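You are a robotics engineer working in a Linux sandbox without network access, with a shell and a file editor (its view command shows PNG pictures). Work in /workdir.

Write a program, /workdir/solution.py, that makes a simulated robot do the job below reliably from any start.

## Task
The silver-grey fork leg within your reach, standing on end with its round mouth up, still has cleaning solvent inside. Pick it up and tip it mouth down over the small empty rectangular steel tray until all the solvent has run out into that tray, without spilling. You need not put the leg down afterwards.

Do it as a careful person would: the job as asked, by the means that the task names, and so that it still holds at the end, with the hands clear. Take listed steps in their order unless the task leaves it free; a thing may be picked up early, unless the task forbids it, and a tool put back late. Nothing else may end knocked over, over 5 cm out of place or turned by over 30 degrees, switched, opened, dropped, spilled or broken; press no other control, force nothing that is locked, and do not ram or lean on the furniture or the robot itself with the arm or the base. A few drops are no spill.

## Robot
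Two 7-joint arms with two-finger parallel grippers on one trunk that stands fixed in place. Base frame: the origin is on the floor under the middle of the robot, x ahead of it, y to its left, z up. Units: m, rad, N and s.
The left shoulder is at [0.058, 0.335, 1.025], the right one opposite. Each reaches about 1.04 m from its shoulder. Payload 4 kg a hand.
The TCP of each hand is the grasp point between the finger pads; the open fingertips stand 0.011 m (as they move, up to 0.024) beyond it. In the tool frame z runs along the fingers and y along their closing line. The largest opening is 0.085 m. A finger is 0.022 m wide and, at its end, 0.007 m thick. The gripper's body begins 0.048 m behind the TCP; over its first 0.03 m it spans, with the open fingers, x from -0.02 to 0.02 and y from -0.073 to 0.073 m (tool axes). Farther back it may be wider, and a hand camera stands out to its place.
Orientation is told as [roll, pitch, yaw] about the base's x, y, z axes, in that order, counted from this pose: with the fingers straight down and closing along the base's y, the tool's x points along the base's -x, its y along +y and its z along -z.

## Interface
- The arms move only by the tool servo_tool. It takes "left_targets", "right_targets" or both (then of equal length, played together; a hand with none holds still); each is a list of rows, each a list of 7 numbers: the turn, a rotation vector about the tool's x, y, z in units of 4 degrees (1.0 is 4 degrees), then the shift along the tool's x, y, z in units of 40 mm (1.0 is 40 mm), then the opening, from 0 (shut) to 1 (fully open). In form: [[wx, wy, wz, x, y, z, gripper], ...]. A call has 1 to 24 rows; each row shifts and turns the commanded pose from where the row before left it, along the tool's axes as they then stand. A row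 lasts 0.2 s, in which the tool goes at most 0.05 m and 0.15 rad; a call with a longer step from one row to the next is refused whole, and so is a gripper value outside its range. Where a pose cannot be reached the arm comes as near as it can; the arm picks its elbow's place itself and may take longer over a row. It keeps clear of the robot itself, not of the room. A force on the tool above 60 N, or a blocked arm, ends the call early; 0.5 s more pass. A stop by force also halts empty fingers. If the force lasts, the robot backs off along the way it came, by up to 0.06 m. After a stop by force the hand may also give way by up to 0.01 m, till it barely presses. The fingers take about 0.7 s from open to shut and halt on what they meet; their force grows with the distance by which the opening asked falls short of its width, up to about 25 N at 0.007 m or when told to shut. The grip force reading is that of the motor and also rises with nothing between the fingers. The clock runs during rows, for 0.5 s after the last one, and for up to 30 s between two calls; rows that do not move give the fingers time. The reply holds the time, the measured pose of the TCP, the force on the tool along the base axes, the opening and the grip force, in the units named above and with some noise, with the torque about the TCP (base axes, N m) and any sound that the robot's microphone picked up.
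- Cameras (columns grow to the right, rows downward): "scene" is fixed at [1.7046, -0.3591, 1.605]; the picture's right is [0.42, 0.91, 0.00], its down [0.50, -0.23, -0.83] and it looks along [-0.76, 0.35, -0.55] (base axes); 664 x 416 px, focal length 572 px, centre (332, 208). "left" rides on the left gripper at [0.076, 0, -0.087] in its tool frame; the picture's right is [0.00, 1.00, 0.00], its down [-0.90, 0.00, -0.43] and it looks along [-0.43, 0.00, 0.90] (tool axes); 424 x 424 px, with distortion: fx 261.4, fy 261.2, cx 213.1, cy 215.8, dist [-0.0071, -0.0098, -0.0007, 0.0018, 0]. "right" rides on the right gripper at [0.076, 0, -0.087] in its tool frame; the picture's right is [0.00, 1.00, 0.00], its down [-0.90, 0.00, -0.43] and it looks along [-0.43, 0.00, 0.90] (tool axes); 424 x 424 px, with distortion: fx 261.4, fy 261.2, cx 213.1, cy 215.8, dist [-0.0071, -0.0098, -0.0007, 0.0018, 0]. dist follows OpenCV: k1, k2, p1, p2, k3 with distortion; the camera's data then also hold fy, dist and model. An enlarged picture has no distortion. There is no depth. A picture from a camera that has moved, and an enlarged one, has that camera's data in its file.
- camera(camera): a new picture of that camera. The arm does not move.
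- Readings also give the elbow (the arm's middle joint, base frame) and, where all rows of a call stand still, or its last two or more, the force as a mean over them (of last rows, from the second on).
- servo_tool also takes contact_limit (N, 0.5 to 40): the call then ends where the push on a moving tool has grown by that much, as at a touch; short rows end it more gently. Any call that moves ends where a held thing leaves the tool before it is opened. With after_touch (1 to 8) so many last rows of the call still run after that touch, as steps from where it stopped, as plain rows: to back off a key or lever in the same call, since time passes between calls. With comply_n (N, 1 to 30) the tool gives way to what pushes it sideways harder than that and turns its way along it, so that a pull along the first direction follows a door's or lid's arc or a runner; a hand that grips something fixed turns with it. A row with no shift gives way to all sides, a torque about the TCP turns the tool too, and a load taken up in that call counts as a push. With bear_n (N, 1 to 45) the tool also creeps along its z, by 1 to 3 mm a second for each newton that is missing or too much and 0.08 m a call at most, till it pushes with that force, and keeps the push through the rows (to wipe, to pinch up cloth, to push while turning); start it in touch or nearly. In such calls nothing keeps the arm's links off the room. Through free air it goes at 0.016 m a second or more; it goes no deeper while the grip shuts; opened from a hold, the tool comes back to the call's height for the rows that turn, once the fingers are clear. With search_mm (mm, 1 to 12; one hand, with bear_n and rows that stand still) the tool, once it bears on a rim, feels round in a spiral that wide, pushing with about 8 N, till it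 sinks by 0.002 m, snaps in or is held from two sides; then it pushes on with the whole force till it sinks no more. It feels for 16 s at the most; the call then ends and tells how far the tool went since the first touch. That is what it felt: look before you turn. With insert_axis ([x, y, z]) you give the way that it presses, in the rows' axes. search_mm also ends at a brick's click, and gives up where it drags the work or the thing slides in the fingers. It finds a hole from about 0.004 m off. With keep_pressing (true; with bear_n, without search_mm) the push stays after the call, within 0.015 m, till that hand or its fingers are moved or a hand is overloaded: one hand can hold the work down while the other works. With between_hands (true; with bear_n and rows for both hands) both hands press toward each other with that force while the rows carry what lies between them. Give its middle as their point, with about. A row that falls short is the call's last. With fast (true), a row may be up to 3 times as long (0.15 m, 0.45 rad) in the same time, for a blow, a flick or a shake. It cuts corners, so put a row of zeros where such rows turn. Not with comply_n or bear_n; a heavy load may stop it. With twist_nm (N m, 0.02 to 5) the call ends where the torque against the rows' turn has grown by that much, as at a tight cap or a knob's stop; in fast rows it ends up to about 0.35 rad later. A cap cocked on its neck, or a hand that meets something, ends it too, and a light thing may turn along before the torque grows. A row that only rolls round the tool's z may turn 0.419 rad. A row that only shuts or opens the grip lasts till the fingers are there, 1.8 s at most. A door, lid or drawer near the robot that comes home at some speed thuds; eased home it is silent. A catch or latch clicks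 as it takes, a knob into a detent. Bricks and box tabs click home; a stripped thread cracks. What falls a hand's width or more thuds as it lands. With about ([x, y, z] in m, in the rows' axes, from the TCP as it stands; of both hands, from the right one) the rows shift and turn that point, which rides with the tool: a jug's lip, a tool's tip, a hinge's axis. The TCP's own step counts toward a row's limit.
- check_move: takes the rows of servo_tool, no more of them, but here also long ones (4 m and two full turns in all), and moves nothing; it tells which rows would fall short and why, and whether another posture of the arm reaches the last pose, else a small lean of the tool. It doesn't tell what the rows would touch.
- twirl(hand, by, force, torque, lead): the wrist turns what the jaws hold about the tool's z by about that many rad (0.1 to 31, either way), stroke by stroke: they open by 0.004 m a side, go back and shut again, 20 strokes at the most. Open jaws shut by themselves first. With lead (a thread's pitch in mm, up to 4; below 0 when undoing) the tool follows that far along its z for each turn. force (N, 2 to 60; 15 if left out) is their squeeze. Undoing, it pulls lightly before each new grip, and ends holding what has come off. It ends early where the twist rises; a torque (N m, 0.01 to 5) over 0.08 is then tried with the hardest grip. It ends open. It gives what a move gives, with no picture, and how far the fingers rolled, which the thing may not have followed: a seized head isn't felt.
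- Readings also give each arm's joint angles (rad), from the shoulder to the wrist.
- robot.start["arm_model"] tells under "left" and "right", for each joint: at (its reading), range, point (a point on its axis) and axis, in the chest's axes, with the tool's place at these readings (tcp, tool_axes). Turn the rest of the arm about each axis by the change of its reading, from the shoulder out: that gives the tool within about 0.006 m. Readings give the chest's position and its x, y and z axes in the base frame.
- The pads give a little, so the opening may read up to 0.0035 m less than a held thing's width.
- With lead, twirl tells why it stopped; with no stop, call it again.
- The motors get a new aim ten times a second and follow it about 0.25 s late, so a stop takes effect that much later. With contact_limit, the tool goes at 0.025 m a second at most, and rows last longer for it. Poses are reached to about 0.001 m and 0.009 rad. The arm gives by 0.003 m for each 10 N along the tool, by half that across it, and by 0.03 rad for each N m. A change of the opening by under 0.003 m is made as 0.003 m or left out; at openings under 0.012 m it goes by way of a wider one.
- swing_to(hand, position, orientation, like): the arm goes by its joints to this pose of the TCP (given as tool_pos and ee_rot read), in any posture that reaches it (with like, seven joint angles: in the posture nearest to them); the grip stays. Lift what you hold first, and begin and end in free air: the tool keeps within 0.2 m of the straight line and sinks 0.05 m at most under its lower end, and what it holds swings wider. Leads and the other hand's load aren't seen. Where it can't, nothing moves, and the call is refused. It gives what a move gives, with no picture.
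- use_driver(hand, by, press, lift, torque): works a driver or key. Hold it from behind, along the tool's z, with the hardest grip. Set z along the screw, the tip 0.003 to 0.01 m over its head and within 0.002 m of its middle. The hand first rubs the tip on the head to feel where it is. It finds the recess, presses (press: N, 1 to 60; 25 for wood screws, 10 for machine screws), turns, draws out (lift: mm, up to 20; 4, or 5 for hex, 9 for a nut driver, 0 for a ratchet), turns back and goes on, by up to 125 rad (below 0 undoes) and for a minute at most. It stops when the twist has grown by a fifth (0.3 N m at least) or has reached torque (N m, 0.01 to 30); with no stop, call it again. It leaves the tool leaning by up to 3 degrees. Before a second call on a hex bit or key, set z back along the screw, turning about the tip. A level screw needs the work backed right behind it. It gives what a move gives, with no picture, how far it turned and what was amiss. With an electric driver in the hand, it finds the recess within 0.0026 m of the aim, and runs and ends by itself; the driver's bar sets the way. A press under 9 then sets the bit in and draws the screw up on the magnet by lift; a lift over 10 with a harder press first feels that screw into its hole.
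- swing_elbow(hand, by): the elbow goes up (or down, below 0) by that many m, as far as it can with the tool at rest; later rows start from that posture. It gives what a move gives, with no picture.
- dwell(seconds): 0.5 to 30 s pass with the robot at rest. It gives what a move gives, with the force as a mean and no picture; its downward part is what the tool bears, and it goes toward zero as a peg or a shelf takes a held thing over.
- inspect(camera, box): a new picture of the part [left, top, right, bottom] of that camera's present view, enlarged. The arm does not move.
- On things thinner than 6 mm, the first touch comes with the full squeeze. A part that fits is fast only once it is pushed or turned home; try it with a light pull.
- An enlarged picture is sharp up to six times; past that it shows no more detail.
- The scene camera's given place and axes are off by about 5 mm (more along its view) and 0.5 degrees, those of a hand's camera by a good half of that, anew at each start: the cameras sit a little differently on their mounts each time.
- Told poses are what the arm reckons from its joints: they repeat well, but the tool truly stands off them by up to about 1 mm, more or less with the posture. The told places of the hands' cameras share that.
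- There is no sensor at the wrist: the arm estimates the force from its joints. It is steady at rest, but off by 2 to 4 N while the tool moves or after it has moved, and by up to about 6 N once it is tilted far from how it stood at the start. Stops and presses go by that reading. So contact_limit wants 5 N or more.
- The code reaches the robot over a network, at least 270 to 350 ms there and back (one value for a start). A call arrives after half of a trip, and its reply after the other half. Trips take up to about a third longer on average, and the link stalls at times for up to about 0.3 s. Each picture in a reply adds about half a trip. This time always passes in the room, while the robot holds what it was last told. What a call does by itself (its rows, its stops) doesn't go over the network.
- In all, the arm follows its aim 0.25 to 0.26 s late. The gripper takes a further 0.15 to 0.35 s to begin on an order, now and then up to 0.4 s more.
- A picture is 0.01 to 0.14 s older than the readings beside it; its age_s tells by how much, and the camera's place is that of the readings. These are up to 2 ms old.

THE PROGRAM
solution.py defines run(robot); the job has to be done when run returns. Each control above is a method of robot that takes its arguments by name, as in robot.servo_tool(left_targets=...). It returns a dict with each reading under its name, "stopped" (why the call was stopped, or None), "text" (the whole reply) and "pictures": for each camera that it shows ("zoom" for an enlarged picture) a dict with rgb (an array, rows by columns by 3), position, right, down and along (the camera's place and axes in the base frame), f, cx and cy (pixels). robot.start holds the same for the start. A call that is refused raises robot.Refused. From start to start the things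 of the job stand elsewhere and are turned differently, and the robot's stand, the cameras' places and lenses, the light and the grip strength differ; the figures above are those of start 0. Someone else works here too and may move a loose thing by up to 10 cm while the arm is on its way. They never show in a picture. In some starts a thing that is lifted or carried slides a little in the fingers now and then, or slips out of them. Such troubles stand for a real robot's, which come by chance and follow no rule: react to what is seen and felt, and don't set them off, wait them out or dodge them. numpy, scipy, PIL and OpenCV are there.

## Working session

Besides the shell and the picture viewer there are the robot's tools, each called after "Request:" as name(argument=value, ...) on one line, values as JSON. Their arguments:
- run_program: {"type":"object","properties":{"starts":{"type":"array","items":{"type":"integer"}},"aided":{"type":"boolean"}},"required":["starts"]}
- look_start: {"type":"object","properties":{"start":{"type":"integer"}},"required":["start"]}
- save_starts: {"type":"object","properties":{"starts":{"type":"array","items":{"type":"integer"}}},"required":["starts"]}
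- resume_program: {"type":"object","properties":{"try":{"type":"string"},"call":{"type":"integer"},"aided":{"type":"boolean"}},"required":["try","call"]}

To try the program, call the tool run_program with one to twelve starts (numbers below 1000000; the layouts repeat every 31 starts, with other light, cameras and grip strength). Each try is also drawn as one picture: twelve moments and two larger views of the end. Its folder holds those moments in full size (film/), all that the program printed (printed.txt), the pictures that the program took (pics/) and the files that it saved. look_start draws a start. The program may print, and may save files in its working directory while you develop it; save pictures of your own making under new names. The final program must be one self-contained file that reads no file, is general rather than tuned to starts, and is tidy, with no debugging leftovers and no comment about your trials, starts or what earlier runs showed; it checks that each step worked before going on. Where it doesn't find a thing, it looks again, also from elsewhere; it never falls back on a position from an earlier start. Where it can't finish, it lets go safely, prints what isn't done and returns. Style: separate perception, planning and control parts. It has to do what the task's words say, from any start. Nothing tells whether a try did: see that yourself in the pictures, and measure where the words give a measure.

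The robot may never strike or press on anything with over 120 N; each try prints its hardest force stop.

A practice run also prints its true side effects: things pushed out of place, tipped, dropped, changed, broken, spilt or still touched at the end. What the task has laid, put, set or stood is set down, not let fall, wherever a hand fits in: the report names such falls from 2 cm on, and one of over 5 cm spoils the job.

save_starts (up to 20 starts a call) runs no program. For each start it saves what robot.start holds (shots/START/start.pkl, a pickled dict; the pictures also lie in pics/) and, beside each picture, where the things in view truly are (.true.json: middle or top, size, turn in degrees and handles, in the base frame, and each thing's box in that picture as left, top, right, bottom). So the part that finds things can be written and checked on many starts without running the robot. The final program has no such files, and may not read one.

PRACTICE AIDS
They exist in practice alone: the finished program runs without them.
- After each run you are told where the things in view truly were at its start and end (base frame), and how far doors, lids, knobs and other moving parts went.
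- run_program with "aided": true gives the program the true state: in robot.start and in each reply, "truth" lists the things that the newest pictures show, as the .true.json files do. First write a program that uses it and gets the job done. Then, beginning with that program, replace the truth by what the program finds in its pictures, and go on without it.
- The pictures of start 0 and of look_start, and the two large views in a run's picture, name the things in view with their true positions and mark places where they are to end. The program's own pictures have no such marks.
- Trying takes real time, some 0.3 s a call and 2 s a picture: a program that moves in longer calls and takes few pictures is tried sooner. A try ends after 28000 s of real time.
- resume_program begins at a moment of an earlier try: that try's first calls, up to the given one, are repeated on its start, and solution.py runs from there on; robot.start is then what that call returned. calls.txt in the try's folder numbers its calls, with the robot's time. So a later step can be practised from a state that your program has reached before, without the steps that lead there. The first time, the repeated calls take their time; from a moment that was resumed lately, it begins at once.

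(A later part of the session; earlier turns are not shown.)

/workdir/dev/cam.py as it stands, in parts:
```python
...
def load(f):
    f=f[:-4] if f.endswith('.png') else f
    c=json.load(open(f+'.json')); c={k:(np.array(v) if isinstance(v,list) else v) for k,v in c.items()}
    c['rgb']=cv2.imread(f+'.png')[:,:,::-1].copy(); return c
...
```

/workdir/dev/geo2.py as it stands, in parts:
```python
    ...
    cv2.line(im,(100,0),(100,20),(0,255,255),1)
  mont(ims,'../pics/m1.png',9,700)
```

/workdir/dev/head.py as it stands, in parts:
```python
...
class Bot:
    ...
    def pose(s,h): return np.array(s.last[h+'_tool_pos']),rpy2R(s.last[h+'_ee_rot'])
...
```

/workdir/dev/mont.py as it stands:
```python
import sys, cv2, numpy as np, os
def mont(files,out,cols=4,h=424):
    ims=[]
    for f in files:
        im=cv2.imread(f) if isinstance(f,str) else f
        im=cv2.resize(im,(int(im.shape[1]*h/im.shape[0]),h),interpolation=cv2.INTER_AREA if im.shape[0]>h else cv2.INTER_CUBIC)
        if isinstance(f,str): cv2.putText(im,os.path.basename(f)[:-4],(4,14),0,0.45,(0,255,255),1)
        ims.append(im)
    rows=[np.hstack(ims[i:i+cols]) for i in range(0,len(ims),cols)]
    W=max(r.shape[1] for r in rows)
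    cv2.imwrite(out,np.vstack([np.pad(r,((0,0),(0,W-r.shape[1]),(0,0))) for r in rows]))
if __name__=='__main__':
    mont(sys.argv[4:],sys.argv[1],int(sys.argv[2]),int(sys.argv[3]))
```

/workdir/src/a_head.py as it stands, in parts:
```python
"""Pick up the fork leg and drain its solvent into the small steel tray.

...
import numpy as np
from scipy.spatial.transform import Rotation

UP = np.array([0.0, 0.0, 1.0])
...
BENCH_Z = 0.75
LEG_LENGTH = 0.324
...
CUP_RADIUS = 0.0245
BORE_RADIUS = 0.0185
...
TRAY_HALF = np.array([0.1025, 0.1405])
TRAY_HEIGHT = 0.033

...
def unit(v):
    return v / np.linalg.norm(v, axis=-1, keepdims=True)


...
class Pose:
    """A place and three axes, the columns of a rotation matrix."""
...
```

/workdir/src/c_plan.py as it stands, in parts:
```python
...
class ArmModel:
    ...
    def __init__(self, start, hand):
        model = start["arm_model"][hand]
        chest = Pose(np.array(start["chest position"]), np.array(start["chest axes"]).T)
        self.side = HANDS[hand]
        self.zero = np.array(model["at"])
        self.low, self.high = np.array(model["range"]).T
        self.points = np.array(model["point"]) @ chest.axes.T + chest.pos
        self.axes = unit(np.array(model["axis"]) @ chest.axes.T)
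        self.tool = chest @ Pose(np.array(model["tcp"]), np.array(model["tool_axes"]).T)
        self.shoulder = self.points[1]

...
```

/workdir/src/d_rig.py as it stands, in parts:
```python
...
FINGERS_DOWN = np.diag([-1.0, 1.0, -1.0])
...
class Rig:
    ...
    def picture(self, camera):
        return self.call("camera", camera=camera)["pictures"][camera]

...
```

View /workdir/pics/m1.png

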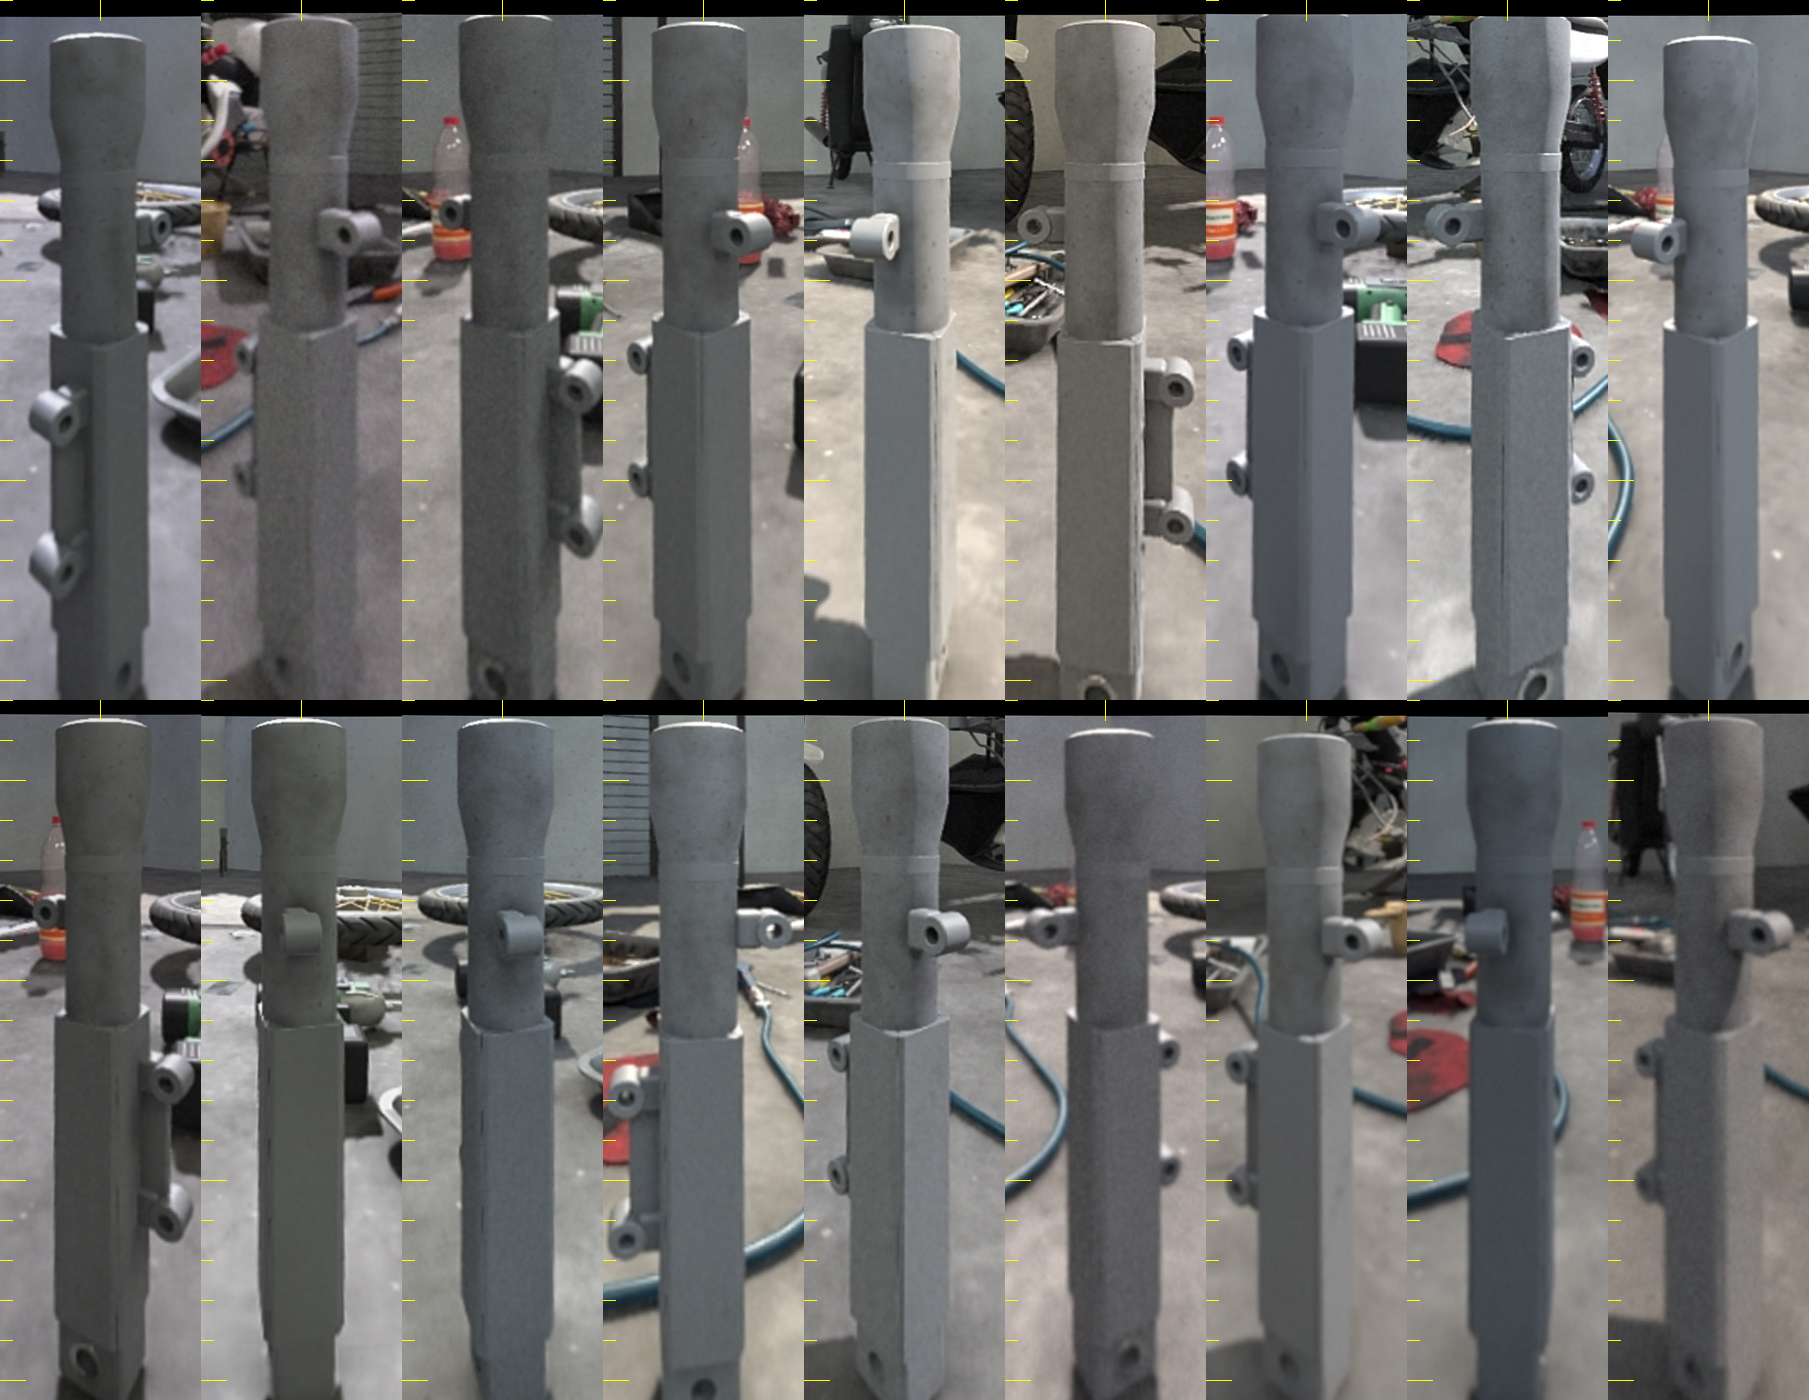

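```bash
cd /workdir; cat > src/b_percept.py <<'EOF'
# ---------------------------------------------------------------- perception

BENCH_AREA = [(0.50, 1.12), (-0.62, 0.62)]
# How far a camera may sit off its told place and direction, in m and rad.
MOUNT_ERROR = {"scene": (0.005, 0.009), "left": (0.003, 0.005), "right": (0.003, 0.005)}
# Height and radius of the leg's round part, and of the square body below it, on average.
ROUND_PROFILE = np.array([(0.184, 0.0186), (0.259, 0.0186), (0.287, 0.0241), (0.322, 0.0241)])
BODY_PROFILE = np.array([(0.02, 0.0225), (0.175, 0.0225)])


class View:
    """A picture, its camera, and a map of its edges that doesn't depend on the light."""

    def __init__(self, picture, camera):
        self.camera = camera
        self.pose = Pose(np.array(picture["position"]),
                         np.column_stack([picture[k] for k in ("right", "down", "along")]))
        self.focal = picture["f"]
        self.centre = np.array([picture["cx"], picture["cy"]]) - 0.5
        self.rgb = np.asarray(picture["rgb"])
        if "dist" in picture:
            lens = np.eye(3)
            lens[0, 0], lens[1, 1], lens[:2, 2] = picture["f"], picture["fy"], self.centre
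            plain = lens.copy()
            plain[1, 1] = self.focal
            self.rgb = cv2.undistort(self.rgb, lens, np.array(picture["dist"]), None, plain)
        self.edges = edge_map(self.rgb)

    def project(self, points):
        local = (points - self.pose.pos) @ self.pose.axes
        return self.centre + self.focal * local[..., :2] / np.maximum(local[..., 2:], 0.01)

    def slack(self, place):
        """By how many pixels a thing at that place may appear off where it should."""
        shift, angle = MOUNT_ERROR[self.camera]
        return self.focal * np.hypot(shift / np.linalg.norm(place - self.pose.pos), angle)

    def support(self, outline, offsets=0.0):
        """How well the picture bears out each of many outlines: 0 not at all, 1 fully."""
        points, tangents, bright_side = outline
        pixels = self.project(points)
        along = self.project(points + 0.001 * tangents) - pixels
        along /= np.hypot(along[..., :1], along[..., 1:]) + 1e-9
        du, dv = along[..., 0], along[..., 1]
        pixels = (pixels + offsets).astype(np.float32)
        found = cv2.remap(self.edges, pixels, None, cv2.INTER_LINEAR)
        either_way = (dv * dv - du * du) * found[..., 0] - 2 * du * dv * found[..., 1]
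        one_way = bright_side * (du * found[..., 3] - dv * found[..., 2])
        seen = np.all((pixels > 0) & (pixels < self.rgb.shape[1::-1]), -1).sum(-1)
        return (np.where(bright_side, one_way, either_way).sum(-1)
                / np.maximum(seen, 0.4 * len(bright_side)))


PAR = dict(sig=1.0, cg=3.0, cs=1.3, loc=3.0, k=3.0, pw=0.5, top=1.0)


def edge_map(rgb):
    """Per pixel: an edge's normal at twice its angle, and the way in which it gets brighter."""
    logs = cv2.GaussianBlur(np.log(rgb.astype(np.float32) + 12), (0, 0), PAR['sig'])
    grey = logs.mean(2, keepdims=True)
    layers = np.dstack([grey, PAR['cg'] / 3 * cv2.GaussianBlur(logs - grey, (0, 0), PAR['cs'])])
    gx, gy = cv2.Sobel(layers, -1, 1, 0), cv2.Sobel(layers, -1, 0, 1)
    xx, yy, xy = (gx * gx).sum(2), (gy * gy).sum(2), (gx * gy).sum(2)
    energy = xx + yy + 1e-9
    around = cv2.GaussianBlur(energy, (0, 0), PAR['loc']) + PAR['k'] * np.quantile(energy, 0.3)
    strength = np.minimum((energy / (2 * around)) ** PAR['pw'], PAR['top'])
    return np.dstack([(xx - yy) / energy, 2 * xy / energy,
                      gx[..., 0] / energy ** 0.5, gy[..., 0] / energy ** 0.5]) * strength[..., None]


def leg_outline(feet, axes, eye, profiles):
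    """Edges of legs as seen from a place: points, tangents and which side is the brighter."""
    stretches = [(low, high) for profile in profiles for low, high in zip(profile, profile[1:])]
    counts = [int(np.ceil((high[0] - low[0]) / (0.012 if low[0] < 0.1 else 0.006))) for low, high in stretches]
    height, radius = np.vstack([np.linspace(low, high, 2 * n + 1)[1::2]
                                for (low, high), n in zip(stretches, counts)]).T
    slope = np.repeat([(high[1] - low[1]) / (high[0] - low[0]) for low, high in stretches], counts)
    eye_height = np.sum((eye - feet) * axes, 1, keepdims=True)
    toward = eye - feet - eye_height * axes
    cosine = np.clip((radius + slope * (eye_height - height))
                     / np.linalg.norm(toward, axis=1, keepdims=True), -1, 1)[..., None]
    toward, feet, axes = unit(toward)[:, None], feet[:, None], axes[:, None]
    across = np.cross(axes, toward)
    points, tangents = [], []
    for side in (1, -1):
        outward = cosine * toward + side * np.sqrt(1 - cosine ** 2) * across
        points.append(feet + height[:, None] * axes + radius[:, None] * outward)
        tangents.append(axes + slope[:, None] * outward)
    angles = np.linspace(0, 2 * np.pi, 16, endpoint=False)[:, None]
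    for ring in (CUP_RADIUS, BORE_RADIUS):
        outward = np.cos(angles) * toward + np.sin(angles) * across
        points.append(feet + LEG_LENGTH * axes + ring * outward)
        tangents.append(np.cross(axes, outward))
    bright_side = np.repeat([0, 1], [2 * len(height) + len(angles), len(angles)])
    return np.hstack(points), np.hstack(tangents), bright_side


def tray_outline(places):
    """Edges of trays at x, y and yaw: both sides of the rim, which outshines the wall."""
    corner, straight = 0.036, np.linspace(-0.85, 0.85, 5)
    core = TRAY_HALF - corner
    spots = np.vstack([[(1, s) for s in straight], [(s, 1) for s in straight], [(1, 1), (-1, 1)]])
    normals = unit(np.where(np.abs(spots) == 1, spots, 0.0))
    spots, normals = np.vstack([spots, -spots]) * core, np.vstack([normals, -normals])
    flat = np.vstack([spots + corner * normals, spots + (corner - TRAY_RIM) * normals]) @ [1, 1j]
    spin = np.exp(1j * places[:, 2:])
    flat = places[:, :1] + 1j * places[:, 1:2] + spin * flat
    along = 1j * spin * np.tile(normals @ [1, 1j], 2)
    return (np.dstack([flat.real, flat.imag, np.full(flat.shape, BENCH_Z + TRAY_HEIGHT)]),
            np.dstack([along.real, along.imag, np.zeros(flat.shape)]),
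            np.repeat([0, 1], len(spots)))
EOF
sed -i 's/^TRAY_HEIGHT = 0.033/TRAY_HEIGHT = 0.033\nTRAY_RIM = 0.0135/' src/a_head.py
cd dev; cat > data.py <<'EOF'
import pickle,glob,numpy as np,os,sys
def build():
    s=''.join(open('../src/'+f).read() for f in('a_head.py','b_percept.py','c_plan.py','d_rig.py')); open('built.py','w').write(s)
build()
from built import *
import built
def foot(t):
    y=np.radians(t['yaw']); return np.array([t['centre'][0]-0.003*np.sin(y),t['centre'][1]+0.003*np.cos(y),0.75])
def trayp(t): return np.array([*t['centre'][:2],np.radians(t['yaw'])])
def tool(read,h): return Pose(np.array(read[h+'_tool_pos']),Rotation.from_euler('xyz',read[h+'_ee_rot']).as_matrix()@FINGERS_DOWN)
def runs(pat='00[67]_*'):
    for r in sorted(glob.glob('../runs/'+pat)):
        log=pickle.load(open(r+'/log.pkl','rb')); D={(e['tag'][4:],e['name']):e for e in log}
        h=[e['name'] for e in log if e['tag']=='cam closed'][0]
        yield r.split('start')[-1],D,h,('left' if h=='right' else 'right')
def V(D,tag,c): return View(D[tag,c]['pic'],c)
def draw(v,outl,off=(0,0),s=2):
    im=cv2.resize(v.rgb[:,:,::-1],None,fx=s,fy=s,interpolation=cv2.INTER_CUBIC)
    for p in (v.project(outl[0][0])+off+.5)*s: cv2.circle(im,tuple(int(x) for x in p),1,(0,0,255),-1)
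    return im
EOF
cat > t1.py <<'EOF'
from data import *
from mont import mont
import time
ims=[]
for n,D,h,o in runs():
    s=n
    for c in('left','right','scene'):
        v=V(D,'survey',c); T=D['survey',c]['truth']
        f=foot(T['fork leg']); ol=leg_outline(f[None],UP[None],v.pose.pos,[ROUND_PROFILE,BODY_PROFILE]); ot=tray_outline(trayp(T['small steel tray'])[None])
        g=np.stack(np.meshgrid(np.arange(-14,15),np.arange(-14,15)),-1).reshape(-1,1,2)*1.0
        for ol_,p in((ol,f),(ot,np.array(T['small steel tray']['centre']))):
            o2=(np.repeat(ol_[0],len(g),0),np.repeat(ol_[1],len(g),0),ol_[2]); sc=v.support(o2,g); i=sc.argmax()
            s+=' | %.2f %3d%3d (%.1f)'%(sc[i],*g[i,0],v.slack(p))
        if n=='11': ims+=[draw(v,(np.hstack([ol[0],ot[0]]),))]; ims.append(cv2.cvtColor((np.hypot(v.edges[...,0],v.edges[...,1])*255).astype(np.uint8),cv2.COLOR_GRAY2BGR))
    print(s)
mont(ims,'../pics/m1.png',2,560)
EOF
python t1.py
```

```text
10 | 0.71   0  4 (1.7) | 0.63   0  2 (1.6) | 0.54   1  0 (1.5) | 0.64   1  1 (1.6) | 0.42   1 -3 (5.4) | 0.65   0 -1 (5.5)
11 | 0.57  -2 -1 (1.6) | 0.64   0  0 (1.5) | 0.55   2 -1 (1.6) | 0.72   2  1 (1.7) | 0.66   6 -4 (4.7) | 0.67   5 -3 (4.8)
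12 | 0.47   2 -1 (1.6) | 0.62   2 -1 (1.5) | 0.47  -3  2 (1.6) | 0.75  -1  3 (1.7) | 0.57   0  0 (4.6) | 0.64   1  2 (4.8)
2 | 0.47  -1  1 (1.6) | 0.63   1  1 (1.5) | 0.47   0  0 (1.6) | 0.71  -1  1 (1.7) | 0.69   3 -3 (4.5) | 0.66   0  1 (4.6)
3 | 0.61  -1  0 (1.7) | 0.56   0  0 (1.5) | 0.53   1  1 (1.6) | 0.72   1  2 (1.7) | 0.58   3  1 (3.9) | 0.69   2  7 (4.1)
9 | 0.71  -1  1 (1.8) | 0.64   0  2 (1.6) | 0.35   1 -4 (1.5) | 0.70   1 -1 (1.7) | 0.56   2 -2 (3.8) | 0.79   3 -3 (4.0)
13 | 0.59  -2 -2 (1.7) | 0.64  -1  1 (1.6) | 0.46  -1  0 (1.5) | 0.66  -2  1 (1.6) | 0.58   3  2 (4.6) | 0.64   2  3 (4.8)
14 | 0.62   0 -1 (1.7) | 0.49   1  2 (1.6) | 0.48   2 -2 (1.6) | 0.65   1  0 (1.7) | 0.62   2 -2 (4.0) | 0.73   1 -2 (4.1)
15 | 0.75   1  1 (1.7) | 0.77  -1  0 (1.6) | 0.46   3 -1 (1.5) | 0.70   2  0 (1.6) | 0.56   1  2 (4.6) | 0.86  -1 -1 (4.8)
16 | 0.44   0 -1 (1.6) | 0.66  -2 -1 (1.5) | 0.43   1  2 (1.6) | 0.76   1  1 (1.7) | 0.36 -12  1 (4.8) | 0.69 -10  1 (5.2)
17 | 0.65   0 -1 (1.7) | 0.64   1  0 (1.6) | 0.38   1  1 (1.6) | 0.65   0  2 (1.7) | 0.61  -1  5 (5.5) | 0.57  -4  8 (5.6)
18 | 0.83   1 -1 (1.7) | 0.64   2  1 (1.6) | 0.46   1  1 (1.5) | 0.76   0  0 (1.7) | 0.62  -6  0 (5.6) | 0.71  -6 -1 (5.6)
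19 | 0.60   0  2 (1.7) | 0.67   0  1 (1.5) | 0.48   0 -1 (1.5) | 0.76   1  2 (1.7) | 0.48  -4  1 (3.3) | 0.81  -3  1 (3.5)
31 | 0.68   0  2 (1.7) | 0.71   1  1 (1.6) | 0.51   1 -1 (1.5) | 0.68   1  0 (1.6) | 0.49   0  0 (3.6) | 0.63   0  1 (3.8)
32 | 0.73   1 -1 (1.7) | 0.63  -2  0 (1.5) | 0.50  -2 -1 (1.5) | 0.79  -1  0 (1.7) | 0.49  -3  0 (4.4) | 0.61  -5  3 (4.7)
35 | 0.75  -4  3 (1.7) | 0.48  -3  2 (1.5) | 0.51   1  3 (1.5) | 0.70   1  2 (1.7) | 0.57   5  0 (4.1) | 0.69   5  2 (4.3)
36 | 0.63   2 -2 (1.8) | 0.66   2  0 (1.6) | 0.36   4  6 (1.5) | 0.64   2  4 (1.6) | 0.51   1  1 (5.4) | 0.72   0 -1 (5.6)
37 | 0.62   0  2 (1.7) | 0.52   0  0 (1.6) | 0.45   2 -1 (1.6) | 0.69   3  1 (1.7) | 0.46   2  0 (5.5) | 0.73   3  1 (5.6)
```

View /workdir/pics/m1.png

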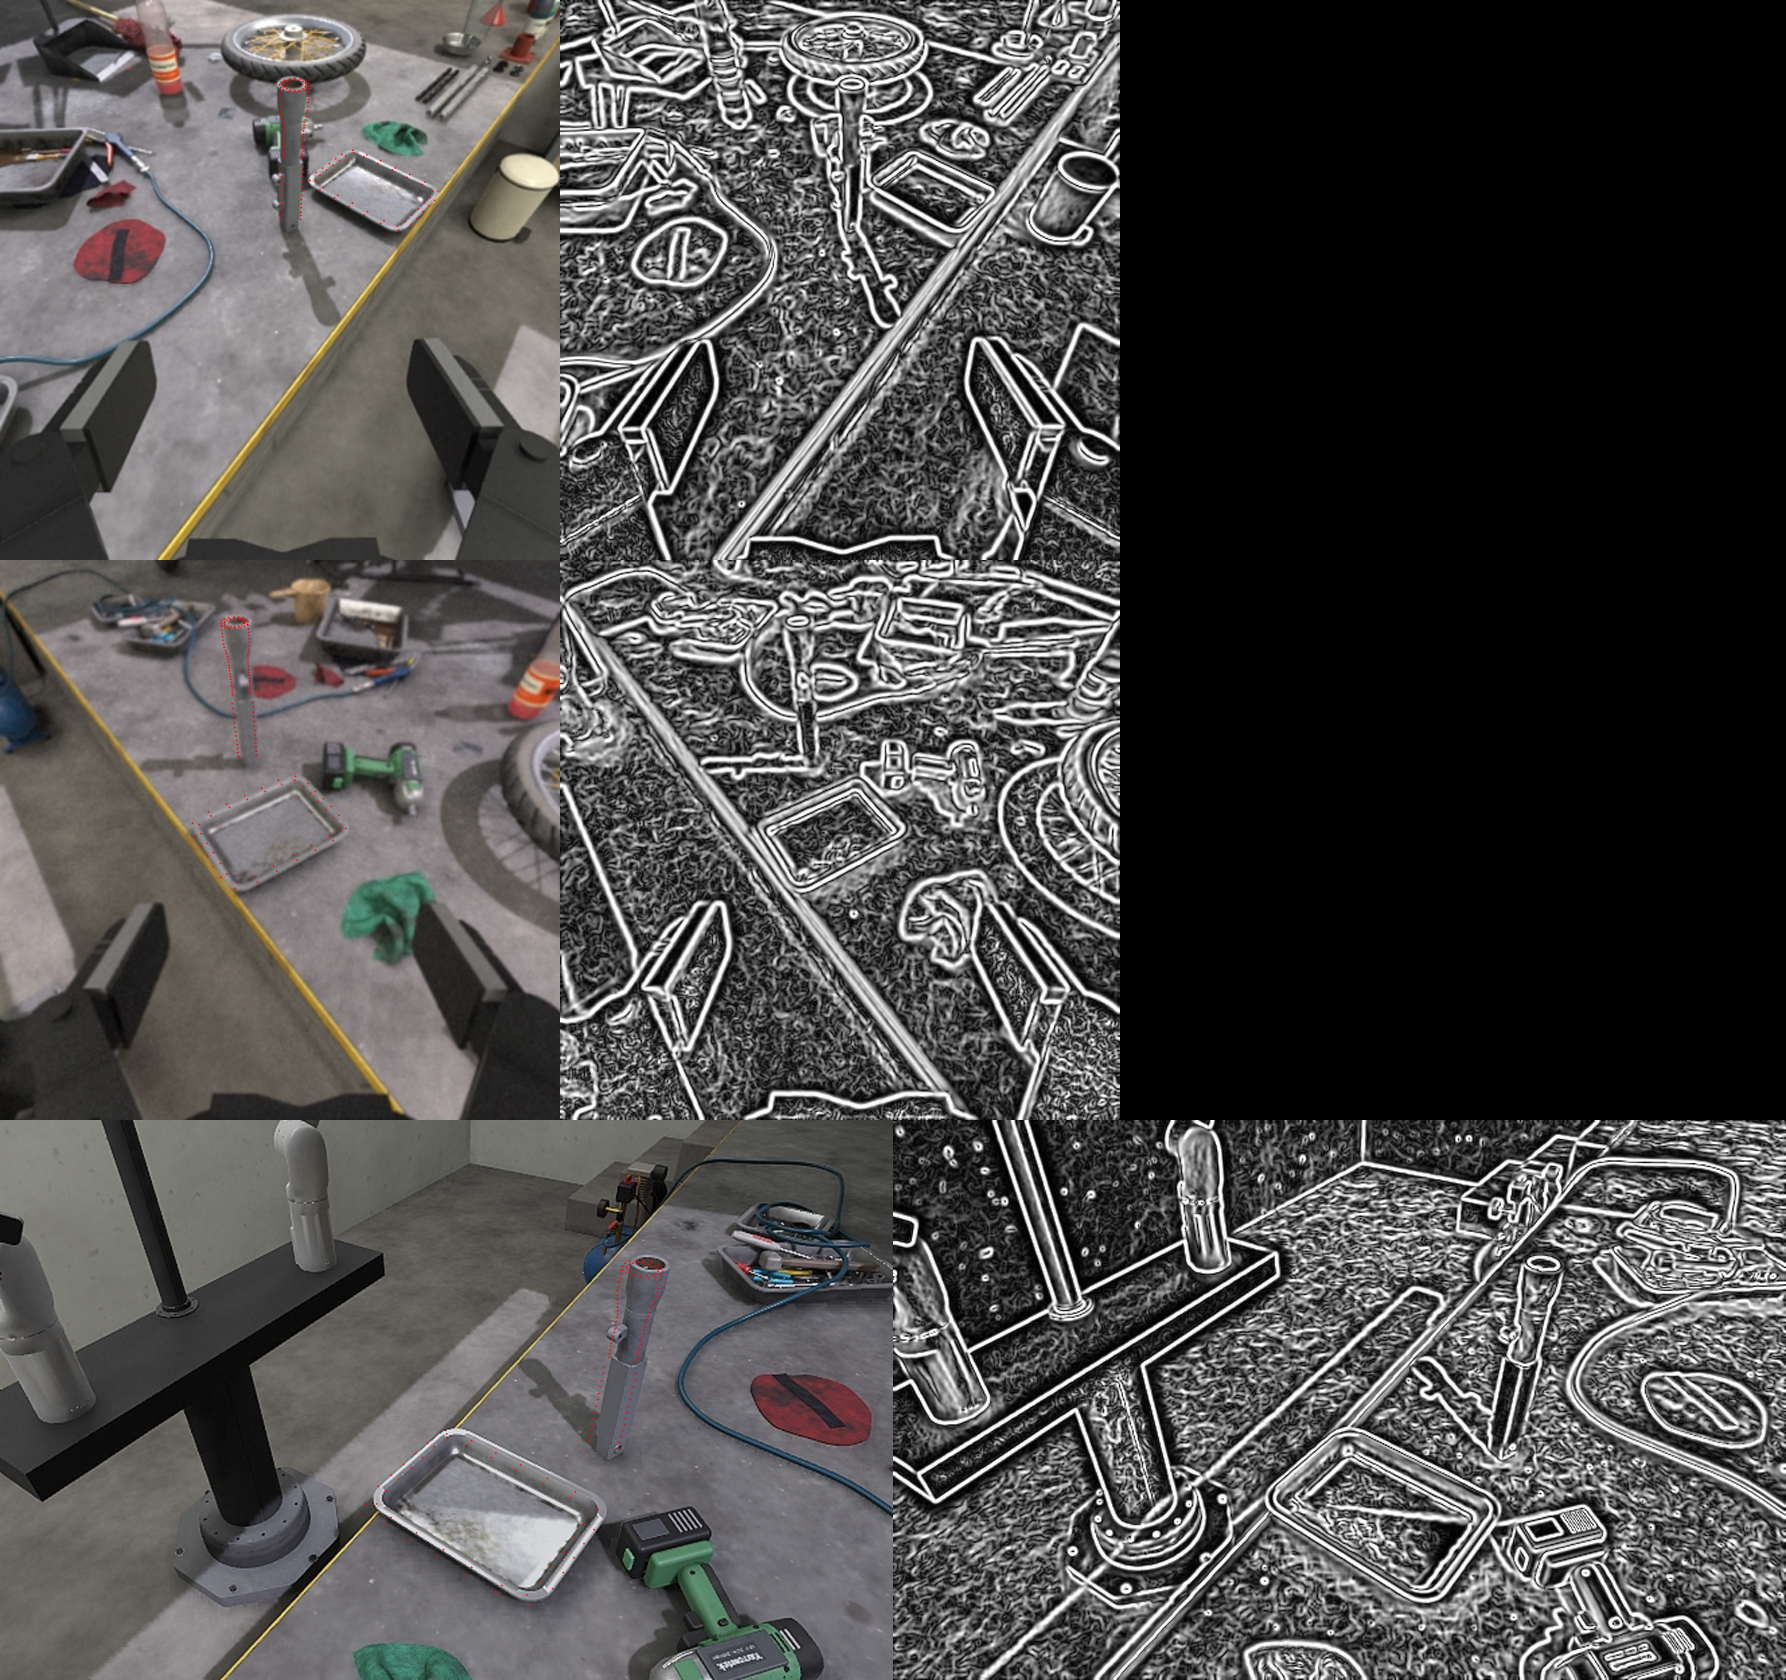

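```bash
cd /workdir; sed -i 's/^from scipy.spatial.transform import Rotation/from scipy.ndimage import maximum_filter\nfrom scipy.spatial.transform import Rotation/' src/a_head.py; cat >> src/b_percept.py <<'EOF'


@dataclass
class Fit:
    values: np.ndarray
    support: np.ndarray    # of each view
    score: float


def scan(views, outline, ranges, keep=4):
    """The likeliest few places on a grid of x, y and further values."""
    grid = np.stack(np.meshgrid(*ranges, indexing="ij"), -1)
    rows = grid.reshape(-1, len(ranges))
    cells = lambda metres: [1 + 2 * round(metres / (r[1] - r[0])) for r in ranges[:2]]
    total = 0.0
    for view in views:
        support = np.hstack([view.support(outline(chunk, view))
                             for chunk in np.array_split(rows, len(rows) // 500 + 1)])
        size = cells(3 * MOUNT_ERROR[view.camera][0]) + [1] * (len(ranges) - 2)
        total += support.reshape(grid.shape[:-1]) * 0.2
        total += maximum_filter(support.reshape(grid.shape[:-1]), size)
    size = cells(0.04) + [len(r) * 2 for r in ranges[2:]]
    peaks = np.flatnonzero(total == maximum_filter(total, size))
    return rows[peaks[np.argsort(-total.ravel()[peaks])[:keep]]]


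def refine(views, outline, guess, spread, trust=0.0):
    """Improves a guess by the cross-entropy method; each picture may shift within its slack.

    With trust, the guess counts as a finding that is good to about its spread.
    """
    count = len(guess)
    slack = [view.slack(outline(guess[None], view)[0].mean((0, 1))) for view in views]
    origin = np.hstack([guess, np.zeros(2 * len(views))])
    scale = np.hstack([spread, np.repeat(slack, 2)])
    cost = np.hstack([np.full(count, trust), np.full(2 * len(views), 0.008)])
    random = np.random.default_rng(0)
    mean, cover = np.zeros(len(origin)), np.eye(len(origin))
    for size in [1000] + [300] * 13:
        draws = random.multivariate_normal(mean, cover, size)
        values = origin + scale * draws
        offsets = values[:, count:].reshape(size, -1, 1, 2)
        support = np.array([view.support(outline(values[:, :count], view), offsets[:, k])
                            for k, view in enumerate(views)])
        score = support.sum(0) - draws ** 2 @ cost
        best = np.argsort(-score)[:40]
        cover = 0.3 * cover + 0.7 * (draws[best] - mean).T @ (draws[best] - mean) / len(best)
        mean = draws[best].mean(0)
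    return Fit(values[best, :count].mean(0), support[:, best].mean(1), score[best].mean())


def on_bench(places):
    return np.insert(places[..., :2], 2, BENCH_Z, axis=-1)


def standing_leg(places, view):
    near = np.linalg.norm(on_bench(places[0]) - view.pose.pos) < 0.45
    return leg_outline(on_bench(places), np.tile(UP, (len(places), 1)), view.pose.pos,
                       [ROUND_PROFILE] if near else [ROUND_PROFILE, BODY_PROFILE])


def find_leg(views, area=BENCH_AREA):
    guesses = scan(views, standing_leg, [np.arange(*span, 0.005) for span in area])
    return sorted([refine(views, standing_leg, g, [0.005, 0.005]) for g in guesses], key=lambda f: -f.score)


def find_tray(views, area=BENCH_AREA):
    outline = lambda places, view: tray_outline(places)
    guesses = scan(views, outline, [np.arange(*span, 0.012) for span in area] + [np.radians(np.arange(0, 180, 10))])
    return sorted([refine(views, outline, g, [0.008, 0.008, 0.07]) for g in guesses], key=lambda f: -f.score)
EOF
cd dev; cat > t2.py <<'EOF'
from data import *
import time
np.set_printoptions(precision=2,suppress=True,linewidth=200)
for n,D,h,o in runs():
    vs=[V(D,'survey',c) for c in('left','right','scene')]; T=D['survey','scene']['truth']
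    t=time.time(); F=find_leg(vs); t1=time.time(); G=find_tray(vs); t2=time.time()
    e=G[0].values-trayp(T['small steel tray']); 
    print(n,'leg',(F[0].values-foot(T['fork leg'])[:2])*1000,F[0].support,'%.2f'%F[0].score,'| 2nd',F[1].support,'%.2f'%F[1].score,'|| tray',e[:2]*1000,'%.0f'%((np.degrees(e[2])+90)%180-90),G[0].support,'%.2f'%G[0].score,'| 2nd',G[1].support,'%.2f'%G[1].score,'t %.1f %.1f'%(t1-t,t2-t1),flush=True)
EOF
python t2.py
```

```text
10 leg [0.49 4.43] [0.72 0.56 0.43] 1.68 | 2nd [0.37 0.57 0.17] 1.04 || tray [ 1.17 -4.68] 0 [0.65 0.66 0.69] 1.96 | 2nd [0.25 0.51 0.66] 1.36 t 2.0 1.5
11 leg [8.42 0.72] [0.59 0.57 0.68] 1.82 | 2nd [ 0.41  0.43 -0.  ] 0.78 || tray [ 1.51 -4.48] -0 [0.63 0.74 0.73] 2.08 | 2nd [0.28 0.36 0.14] 0.75 t 2.1 1.5
12 leg [-4.77 -3.12] [0.48 0.49 0.59] 1.54 | 2nd [0.49 0.38 0.05] 0.86 || tray [-3.35 -8.3 ] -0 [0.63 0.78 0.73] 2.12 | 2nd [0.4  0.2  0.21] 0.80 t 2.0 1.4
2 leg [0.94 2.89] [0.5  0.49 0.69] 1.67 | 2nd [0.36 0.24 0.23] 0.76 || tray [-3.95  3.06] 1 [0.64 0.73 0.69] 2.05 | 2nd [0.26 0.31 0.39] 0.95 t 2.0 1.5
3 leg [ 2.13 -1.44] [0.63 0.55 0.62] 1.78 | 2nd [0.77 0.4  0.01] 1.16 || tray [ 0.45 -0.73] -1 [0.57 0.73 0.7 ] 1.97 | 2nd [0.22 0.33 0.23] 0.76 t 1.9 1.4
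9 leg [2.46 0.75] [0.72 0.35 0.57] 1.60 | 2nd [0.27 0.77 0.1 ] 1.06 || tray [-1.45  4.5 ] -1 [0.66 0.71 0.84] 2.20 | 2nd [0.22 0.33 0.21] 0.76 t 2.0 1.4
13 leg [2.18 2.05] [0.59 0.47 0.6 ] 1.64 | 2nd [0.39 0.57 0.  ] 0.96 || tray [-1.2  -3.52] 0 [0.64 0.67 0.69] 1.97 | 2nd [0.25 0.26 0.37] 0.84 t 2.0 1.5
14 leg [ 3.64 -2.42] [0.62 0.51 0.63] 1.74 | 2nd [0.35 0.15 0.3 ] 0.77 || tray [ 0.92 -5.81] -0 [0.5  0.69 0.81] 1.96 | 2nd [0.28 0.27 0.35] 0.87 t 2.1 1.5
15 leg [ 5.59 -4.5 ] [0.76 0.49 0.61] 1.83 | 2nd [0.29 0.31 0.32] 0.85 || tray [1.33 2.65] -0 [0.77 0.71 0.88] 2.35 | 2nd [0.3  0.3  0.28] 0.86 t 2.1 1.5
16 leg [ 0.72 -7.02] [0.47 0.44 0.25] 1.14 | 2nd [0.4  0.38 0.14] 0.91 || tray [ 1.78 -0.65] 0 [0.67 0.78 0.69] 2.09 | 2nd [0.26 0.29 0.31] 0.86 t 2.0 1.5
17 leg [ 4.25 -3.22] [0.67 0.41 0.65] 1.72 | 2nd [ 0.33  0.77 -0.02] 1.04 || tray [-0.08 -6.67] 0 [0.66 0.66 0.62] 1.93 | 2nd [0.33 0.26 0.31] 0.88 t 2.1 1.5
18 leg [ 2.38 -4.51] [0.83 0.47 0.62] 1.92 | 2nd [0.4  0.42 0.03] 0.78 || tray [ 1.96 -0.36] 0 [0.64 0.78 0.73] 2.13 | 2nd [0.24 0.3  0.25] 0.77 t 2.1 1.5
19 leg [-0.15  3.06] [0.62 0.49 0.5 ] 1.58 | 2nd [0.78 0.42 0.21] 1.34 || tray [-2.32 -3.65] -0 [0.68 0.8  0.82] 2.28 | 2nd [0.29 0.3  0.28] 0.82 t 2.1 1.5
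31 leg [0.   3.22] [0.69 0.53 0.5 ] 1.71 | 2nd [ 0.78  0.25 -0.1 ] 0.90 || tray [-3.34  5.01] 0 [0.75 0.7  0.67] 2.06 | 2nd [0.29 0.24 0.35] 0.87 t 2.1 1.5
32 leg [ 0.14 -0.44] [0.74 0.52 0.49] 1.74 | 2nd [0.4  0.51 0.  ] 0.85 || tray [-1.47  2.29] 0 [0.63 0.81 0.65] 2.05 | 2nd [0.32 0.21 0.25] 0.76 t 2.1 1.5
35 leg [ 0.67 10.07] [0.75 0.47 0.59] 1.79 | 2nd [0.32 0.44 0.19] 0.91 || tray [ 8.91 -2.5 ] 1 [0.48 0.71 0.83] 1.96 | 2nd [0.39 0.28 0.36] 0.96 t 2.0 1.5
36 leg [ 3.2  -9.31] [0.71 0.36 0.52] 1.58 | 2nd [0.31 0.79 0.14] 1.21 || tray [-1.03 -5.4 ] -1 [0.67 0.62 0.76] 2.00 | 2nd [0.41 0.28 0.26] 0.89 t 2.0 1.4
37 leg [ 2.1 -0.2] [0.64 0.45 0.46] 1.54 | 2nd [0.27 0.47 0.09] 0.80 || tray [ 3.76 -6.62] -0 [0.53 0.7  0.76] 1.97 | 2nd [0.26 0.31 0.22] 0.75 t 1.9 1.4
```

```bash
cd /workdir/dev; cat > t3.py <<'EOF'
from data import *
import time
np.set_printoptions(precision=2,suppress=True,linewidth=200)
E={}
for n,D,h,o in runs():
    T=D['survey','scene']['truth']; f=foot(T['fork leg']); A=tool(D['pre0',h]['read'],h).axes
    s='%2s'%n; rng=np.random.default_rng(1)
    for name,vs in [('hov',[V(D,'hover',h)]),('pre15',[V(D,'pre0.15',h)]),('hov+pre15',[V(D,'hover',h),V(D,'pre0.15',h)]),('all',[V(D,'hover',h),V(D,'pre0.15',h),V(D,'pre0.15',o),V(D,'pre0.15','scene')]),('pre7',[V(D,'pre0.07',h)]),('pre0',[V(D,'pre0',h)])]:
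        F=refine(vs,standing_leg,f[:2]+rng.normal(0,.005,2),[.008,.008]); e=(on_bench(F.values)-f)@A*1000
        E.setdefault(name,[]).append(e[1:]); s+=' | %5.1f %5.1f %s'%(e[1],e[2],F.support)
    print(s,flush=True)
for k,v in E.items(): print(k,np.mean(v,0),np.std(v,0),np.abs(v).max(0))
EOF
python t3.py
```

```text
10 |  -2.4  -2.8 [0.65] |  -3.0   7.7 [0.55] |  -2.1  -1.7 [0.65 0.52] |  -2.6  -1.5 [0.65 0.52 0.55 0.4 ] |  -3.0   3.2 [0.84] |  -1.9   0.8 [0.83]
11 |   1.9   0.3 [0.53] |   4.8 -11.7 [0.52] |   3.2   0.3 [0.52 0.4 ] |   3.2   1.8 [0.52 0.39 0.58 0.67] |   6.2  -5.7 [0.58] |   3.0  -2.9 [0.53]
12 |   5.2   0.4 [0.66] |   2.1  -5.5 [0.42] |   2.7  -1.6 [0.65 0.42] |   3.3  -3.3 [0.65 0.4  0.49 0.58] |   2.7  -6.1 [0.64] |   2.8  -6.8 [0.61]
 2 |  -2.9   2.1 [0.66] |  -2.4   0.7 [0.52] |  -2.9   2.3 [0.66 0.52] |  -3.1   1.6 [0.65 0.52 0.49 0.71] |  -4.1   1.6 [0.72] |  -4.4   0.8 [0.56]
 3 |   4.1   2.9 [0.56] |   2.6  -9.5 [0.54] |   4.3   0.1 [0.55 0.46] |   3.9   0.1 [0.55 0.46 0.63 0.61] |   4.1  -0.0 [0.67] |   5.5   2.6 [0.53]
 9 |   1.6  -4.0 [0.55] |   1.4 -14.1 [0.6] |   1.5  -8.2 [0.53 0.53] |   0.2  -7.5 [0.53 0.5  0.26 0.56] |   1.6  -5.4 [0.62] |   1.1  -5.3 [0.68]
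13 |   0.0   2.0 [0.68] |  -1.3  -2.4 [0.58] |  -0.9  -1.8 [0.68 0.58] |  -1.2  -1.9 [0.68 0.57 0.47 0.6 ] |  -0.3  -6.1 [0.7] |   0.2  -4.8 [0.54]
14 |   6.3  -2.3 [0.63] |   4.6 -15.7 [0.54] |   5.2  -7.9 [0.63 0.45] |   5.5  -4.8 [0.63 0.41 0.63 0.6 ] |  -0.8  20.1 [0.66] |   4.3   1.6 [0.66]
15 |   0.7   4.8 [0.72] |   1.8  10.1 [0.57] |   1.0   8.2 [0.72 0.56] |   0.2   8.3 [0.72 0.56 0.49 0.61] |   0.9   5.7 [0.75] |   0.1   7.0 [0.72]
16 |   3.6   6.4 [0.65] |   0.9  -4.9 [0.68] |   2.8   6.8 [0.64 0.55] |   2.8   6.3 [0.64 0.54 0.44 0.25] |   2.6   0.1 [0.83] |   3.1   1.9 [0.66]
17 |  -3.6   6.6 [0.81] |  -1.8  -2.8 [0.67] |  -2.6   1.4 [0.79 0.6 ] |  -2.5   4.7 [0.8  0.52 0.41 0.62] |  -1.1   1.8 [0.84] |  -1.5  -1.1 [0.74]
18 |   0.9   3.6 [0.84] |   1.9  -1.9 [0.56] |   1.5  -1.1 [0.83 0.55] |   1.5   3.9 [0.84 0.51 0.47 0.61] |   1.0  -0.2 [0.74] |   1.4  -3.2 [0.66]
19 |  -1.0  -2.0 [0.63] |  -3.2  -7.9 [0.58] |  -2.5  -7.7 [0.61 0.58] |  -2.7  -7.0 [0.61 0.56 0.47 0.48] |  -2.3  -3.1 [0.65] |  -2.6  -4.3 [0.69]
31 |  -2.5   1.1 [0.59] |  -2.0  -0.1 [0.47] |  -2.2   0.0 [0.59 0.47] |  -2.0   0.3 [0.59 0.47 0.5  0.5 ] |  -2.5  -3.6 [0.6] |  -3.5   6.6 [0.43]
32 |   3.0   8.7 [0.69] |   1.7  12.4 [0.52] |   2.5  10.2 [0.7  0.52] |   2.8   5.9 [0.68 0.49 0.5  0.5 ] |   1.2  10.5 [0.72] |   2.0   7.3 [0.73]
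35 |  -1.5   4.1 [0.52] |  -0.2   8.8 [0.51] |  -0.9   6.9 [0.52 0.51] |  -1.7   5.9 [0.52 0.5  0.75 0.58] |  -1.6   6.6 [0.68] |  -1.3   8.7 [0.52]
36 |   6.7   5.5 [0.72] |   3.0   4.3 [0.51] |   4.6   2.1 [0.7  0.53] |   4.6   5.5 [0.7  0.51 0.35 0.52] |   3.2   5.9 [0.68] |   0.9   1.0 [0.54]
37 |   2.2   2.7 [0.48] |   1.5 -10.1 [0.44] |   2.9   1.9 [0.48 0.38] |   2.2   1.2 [0.48 0.38 0.64 0.47] |   1.8  -7.0 [0.68] |   2.7  -2.4 [0.62]
hov [1.24 2.22] [3.1  3.44] [6.73 8.65]
pre15 [ 0.69 -2.36] [2.41 8.23] [ 4.76 15.69]
hov+pre15 [1.   0.56] [2.65 5.13] [ 5.24 10.18]
all [0.8  1.07] [2.75 4.59] [5.55 8.35]
pre7 [0.54 1.02] [2.63 6.8 ] [ 6.18 20.13]
pre0 [0.66 0.42] [2.68 4.57] [5.55 8.74]
```

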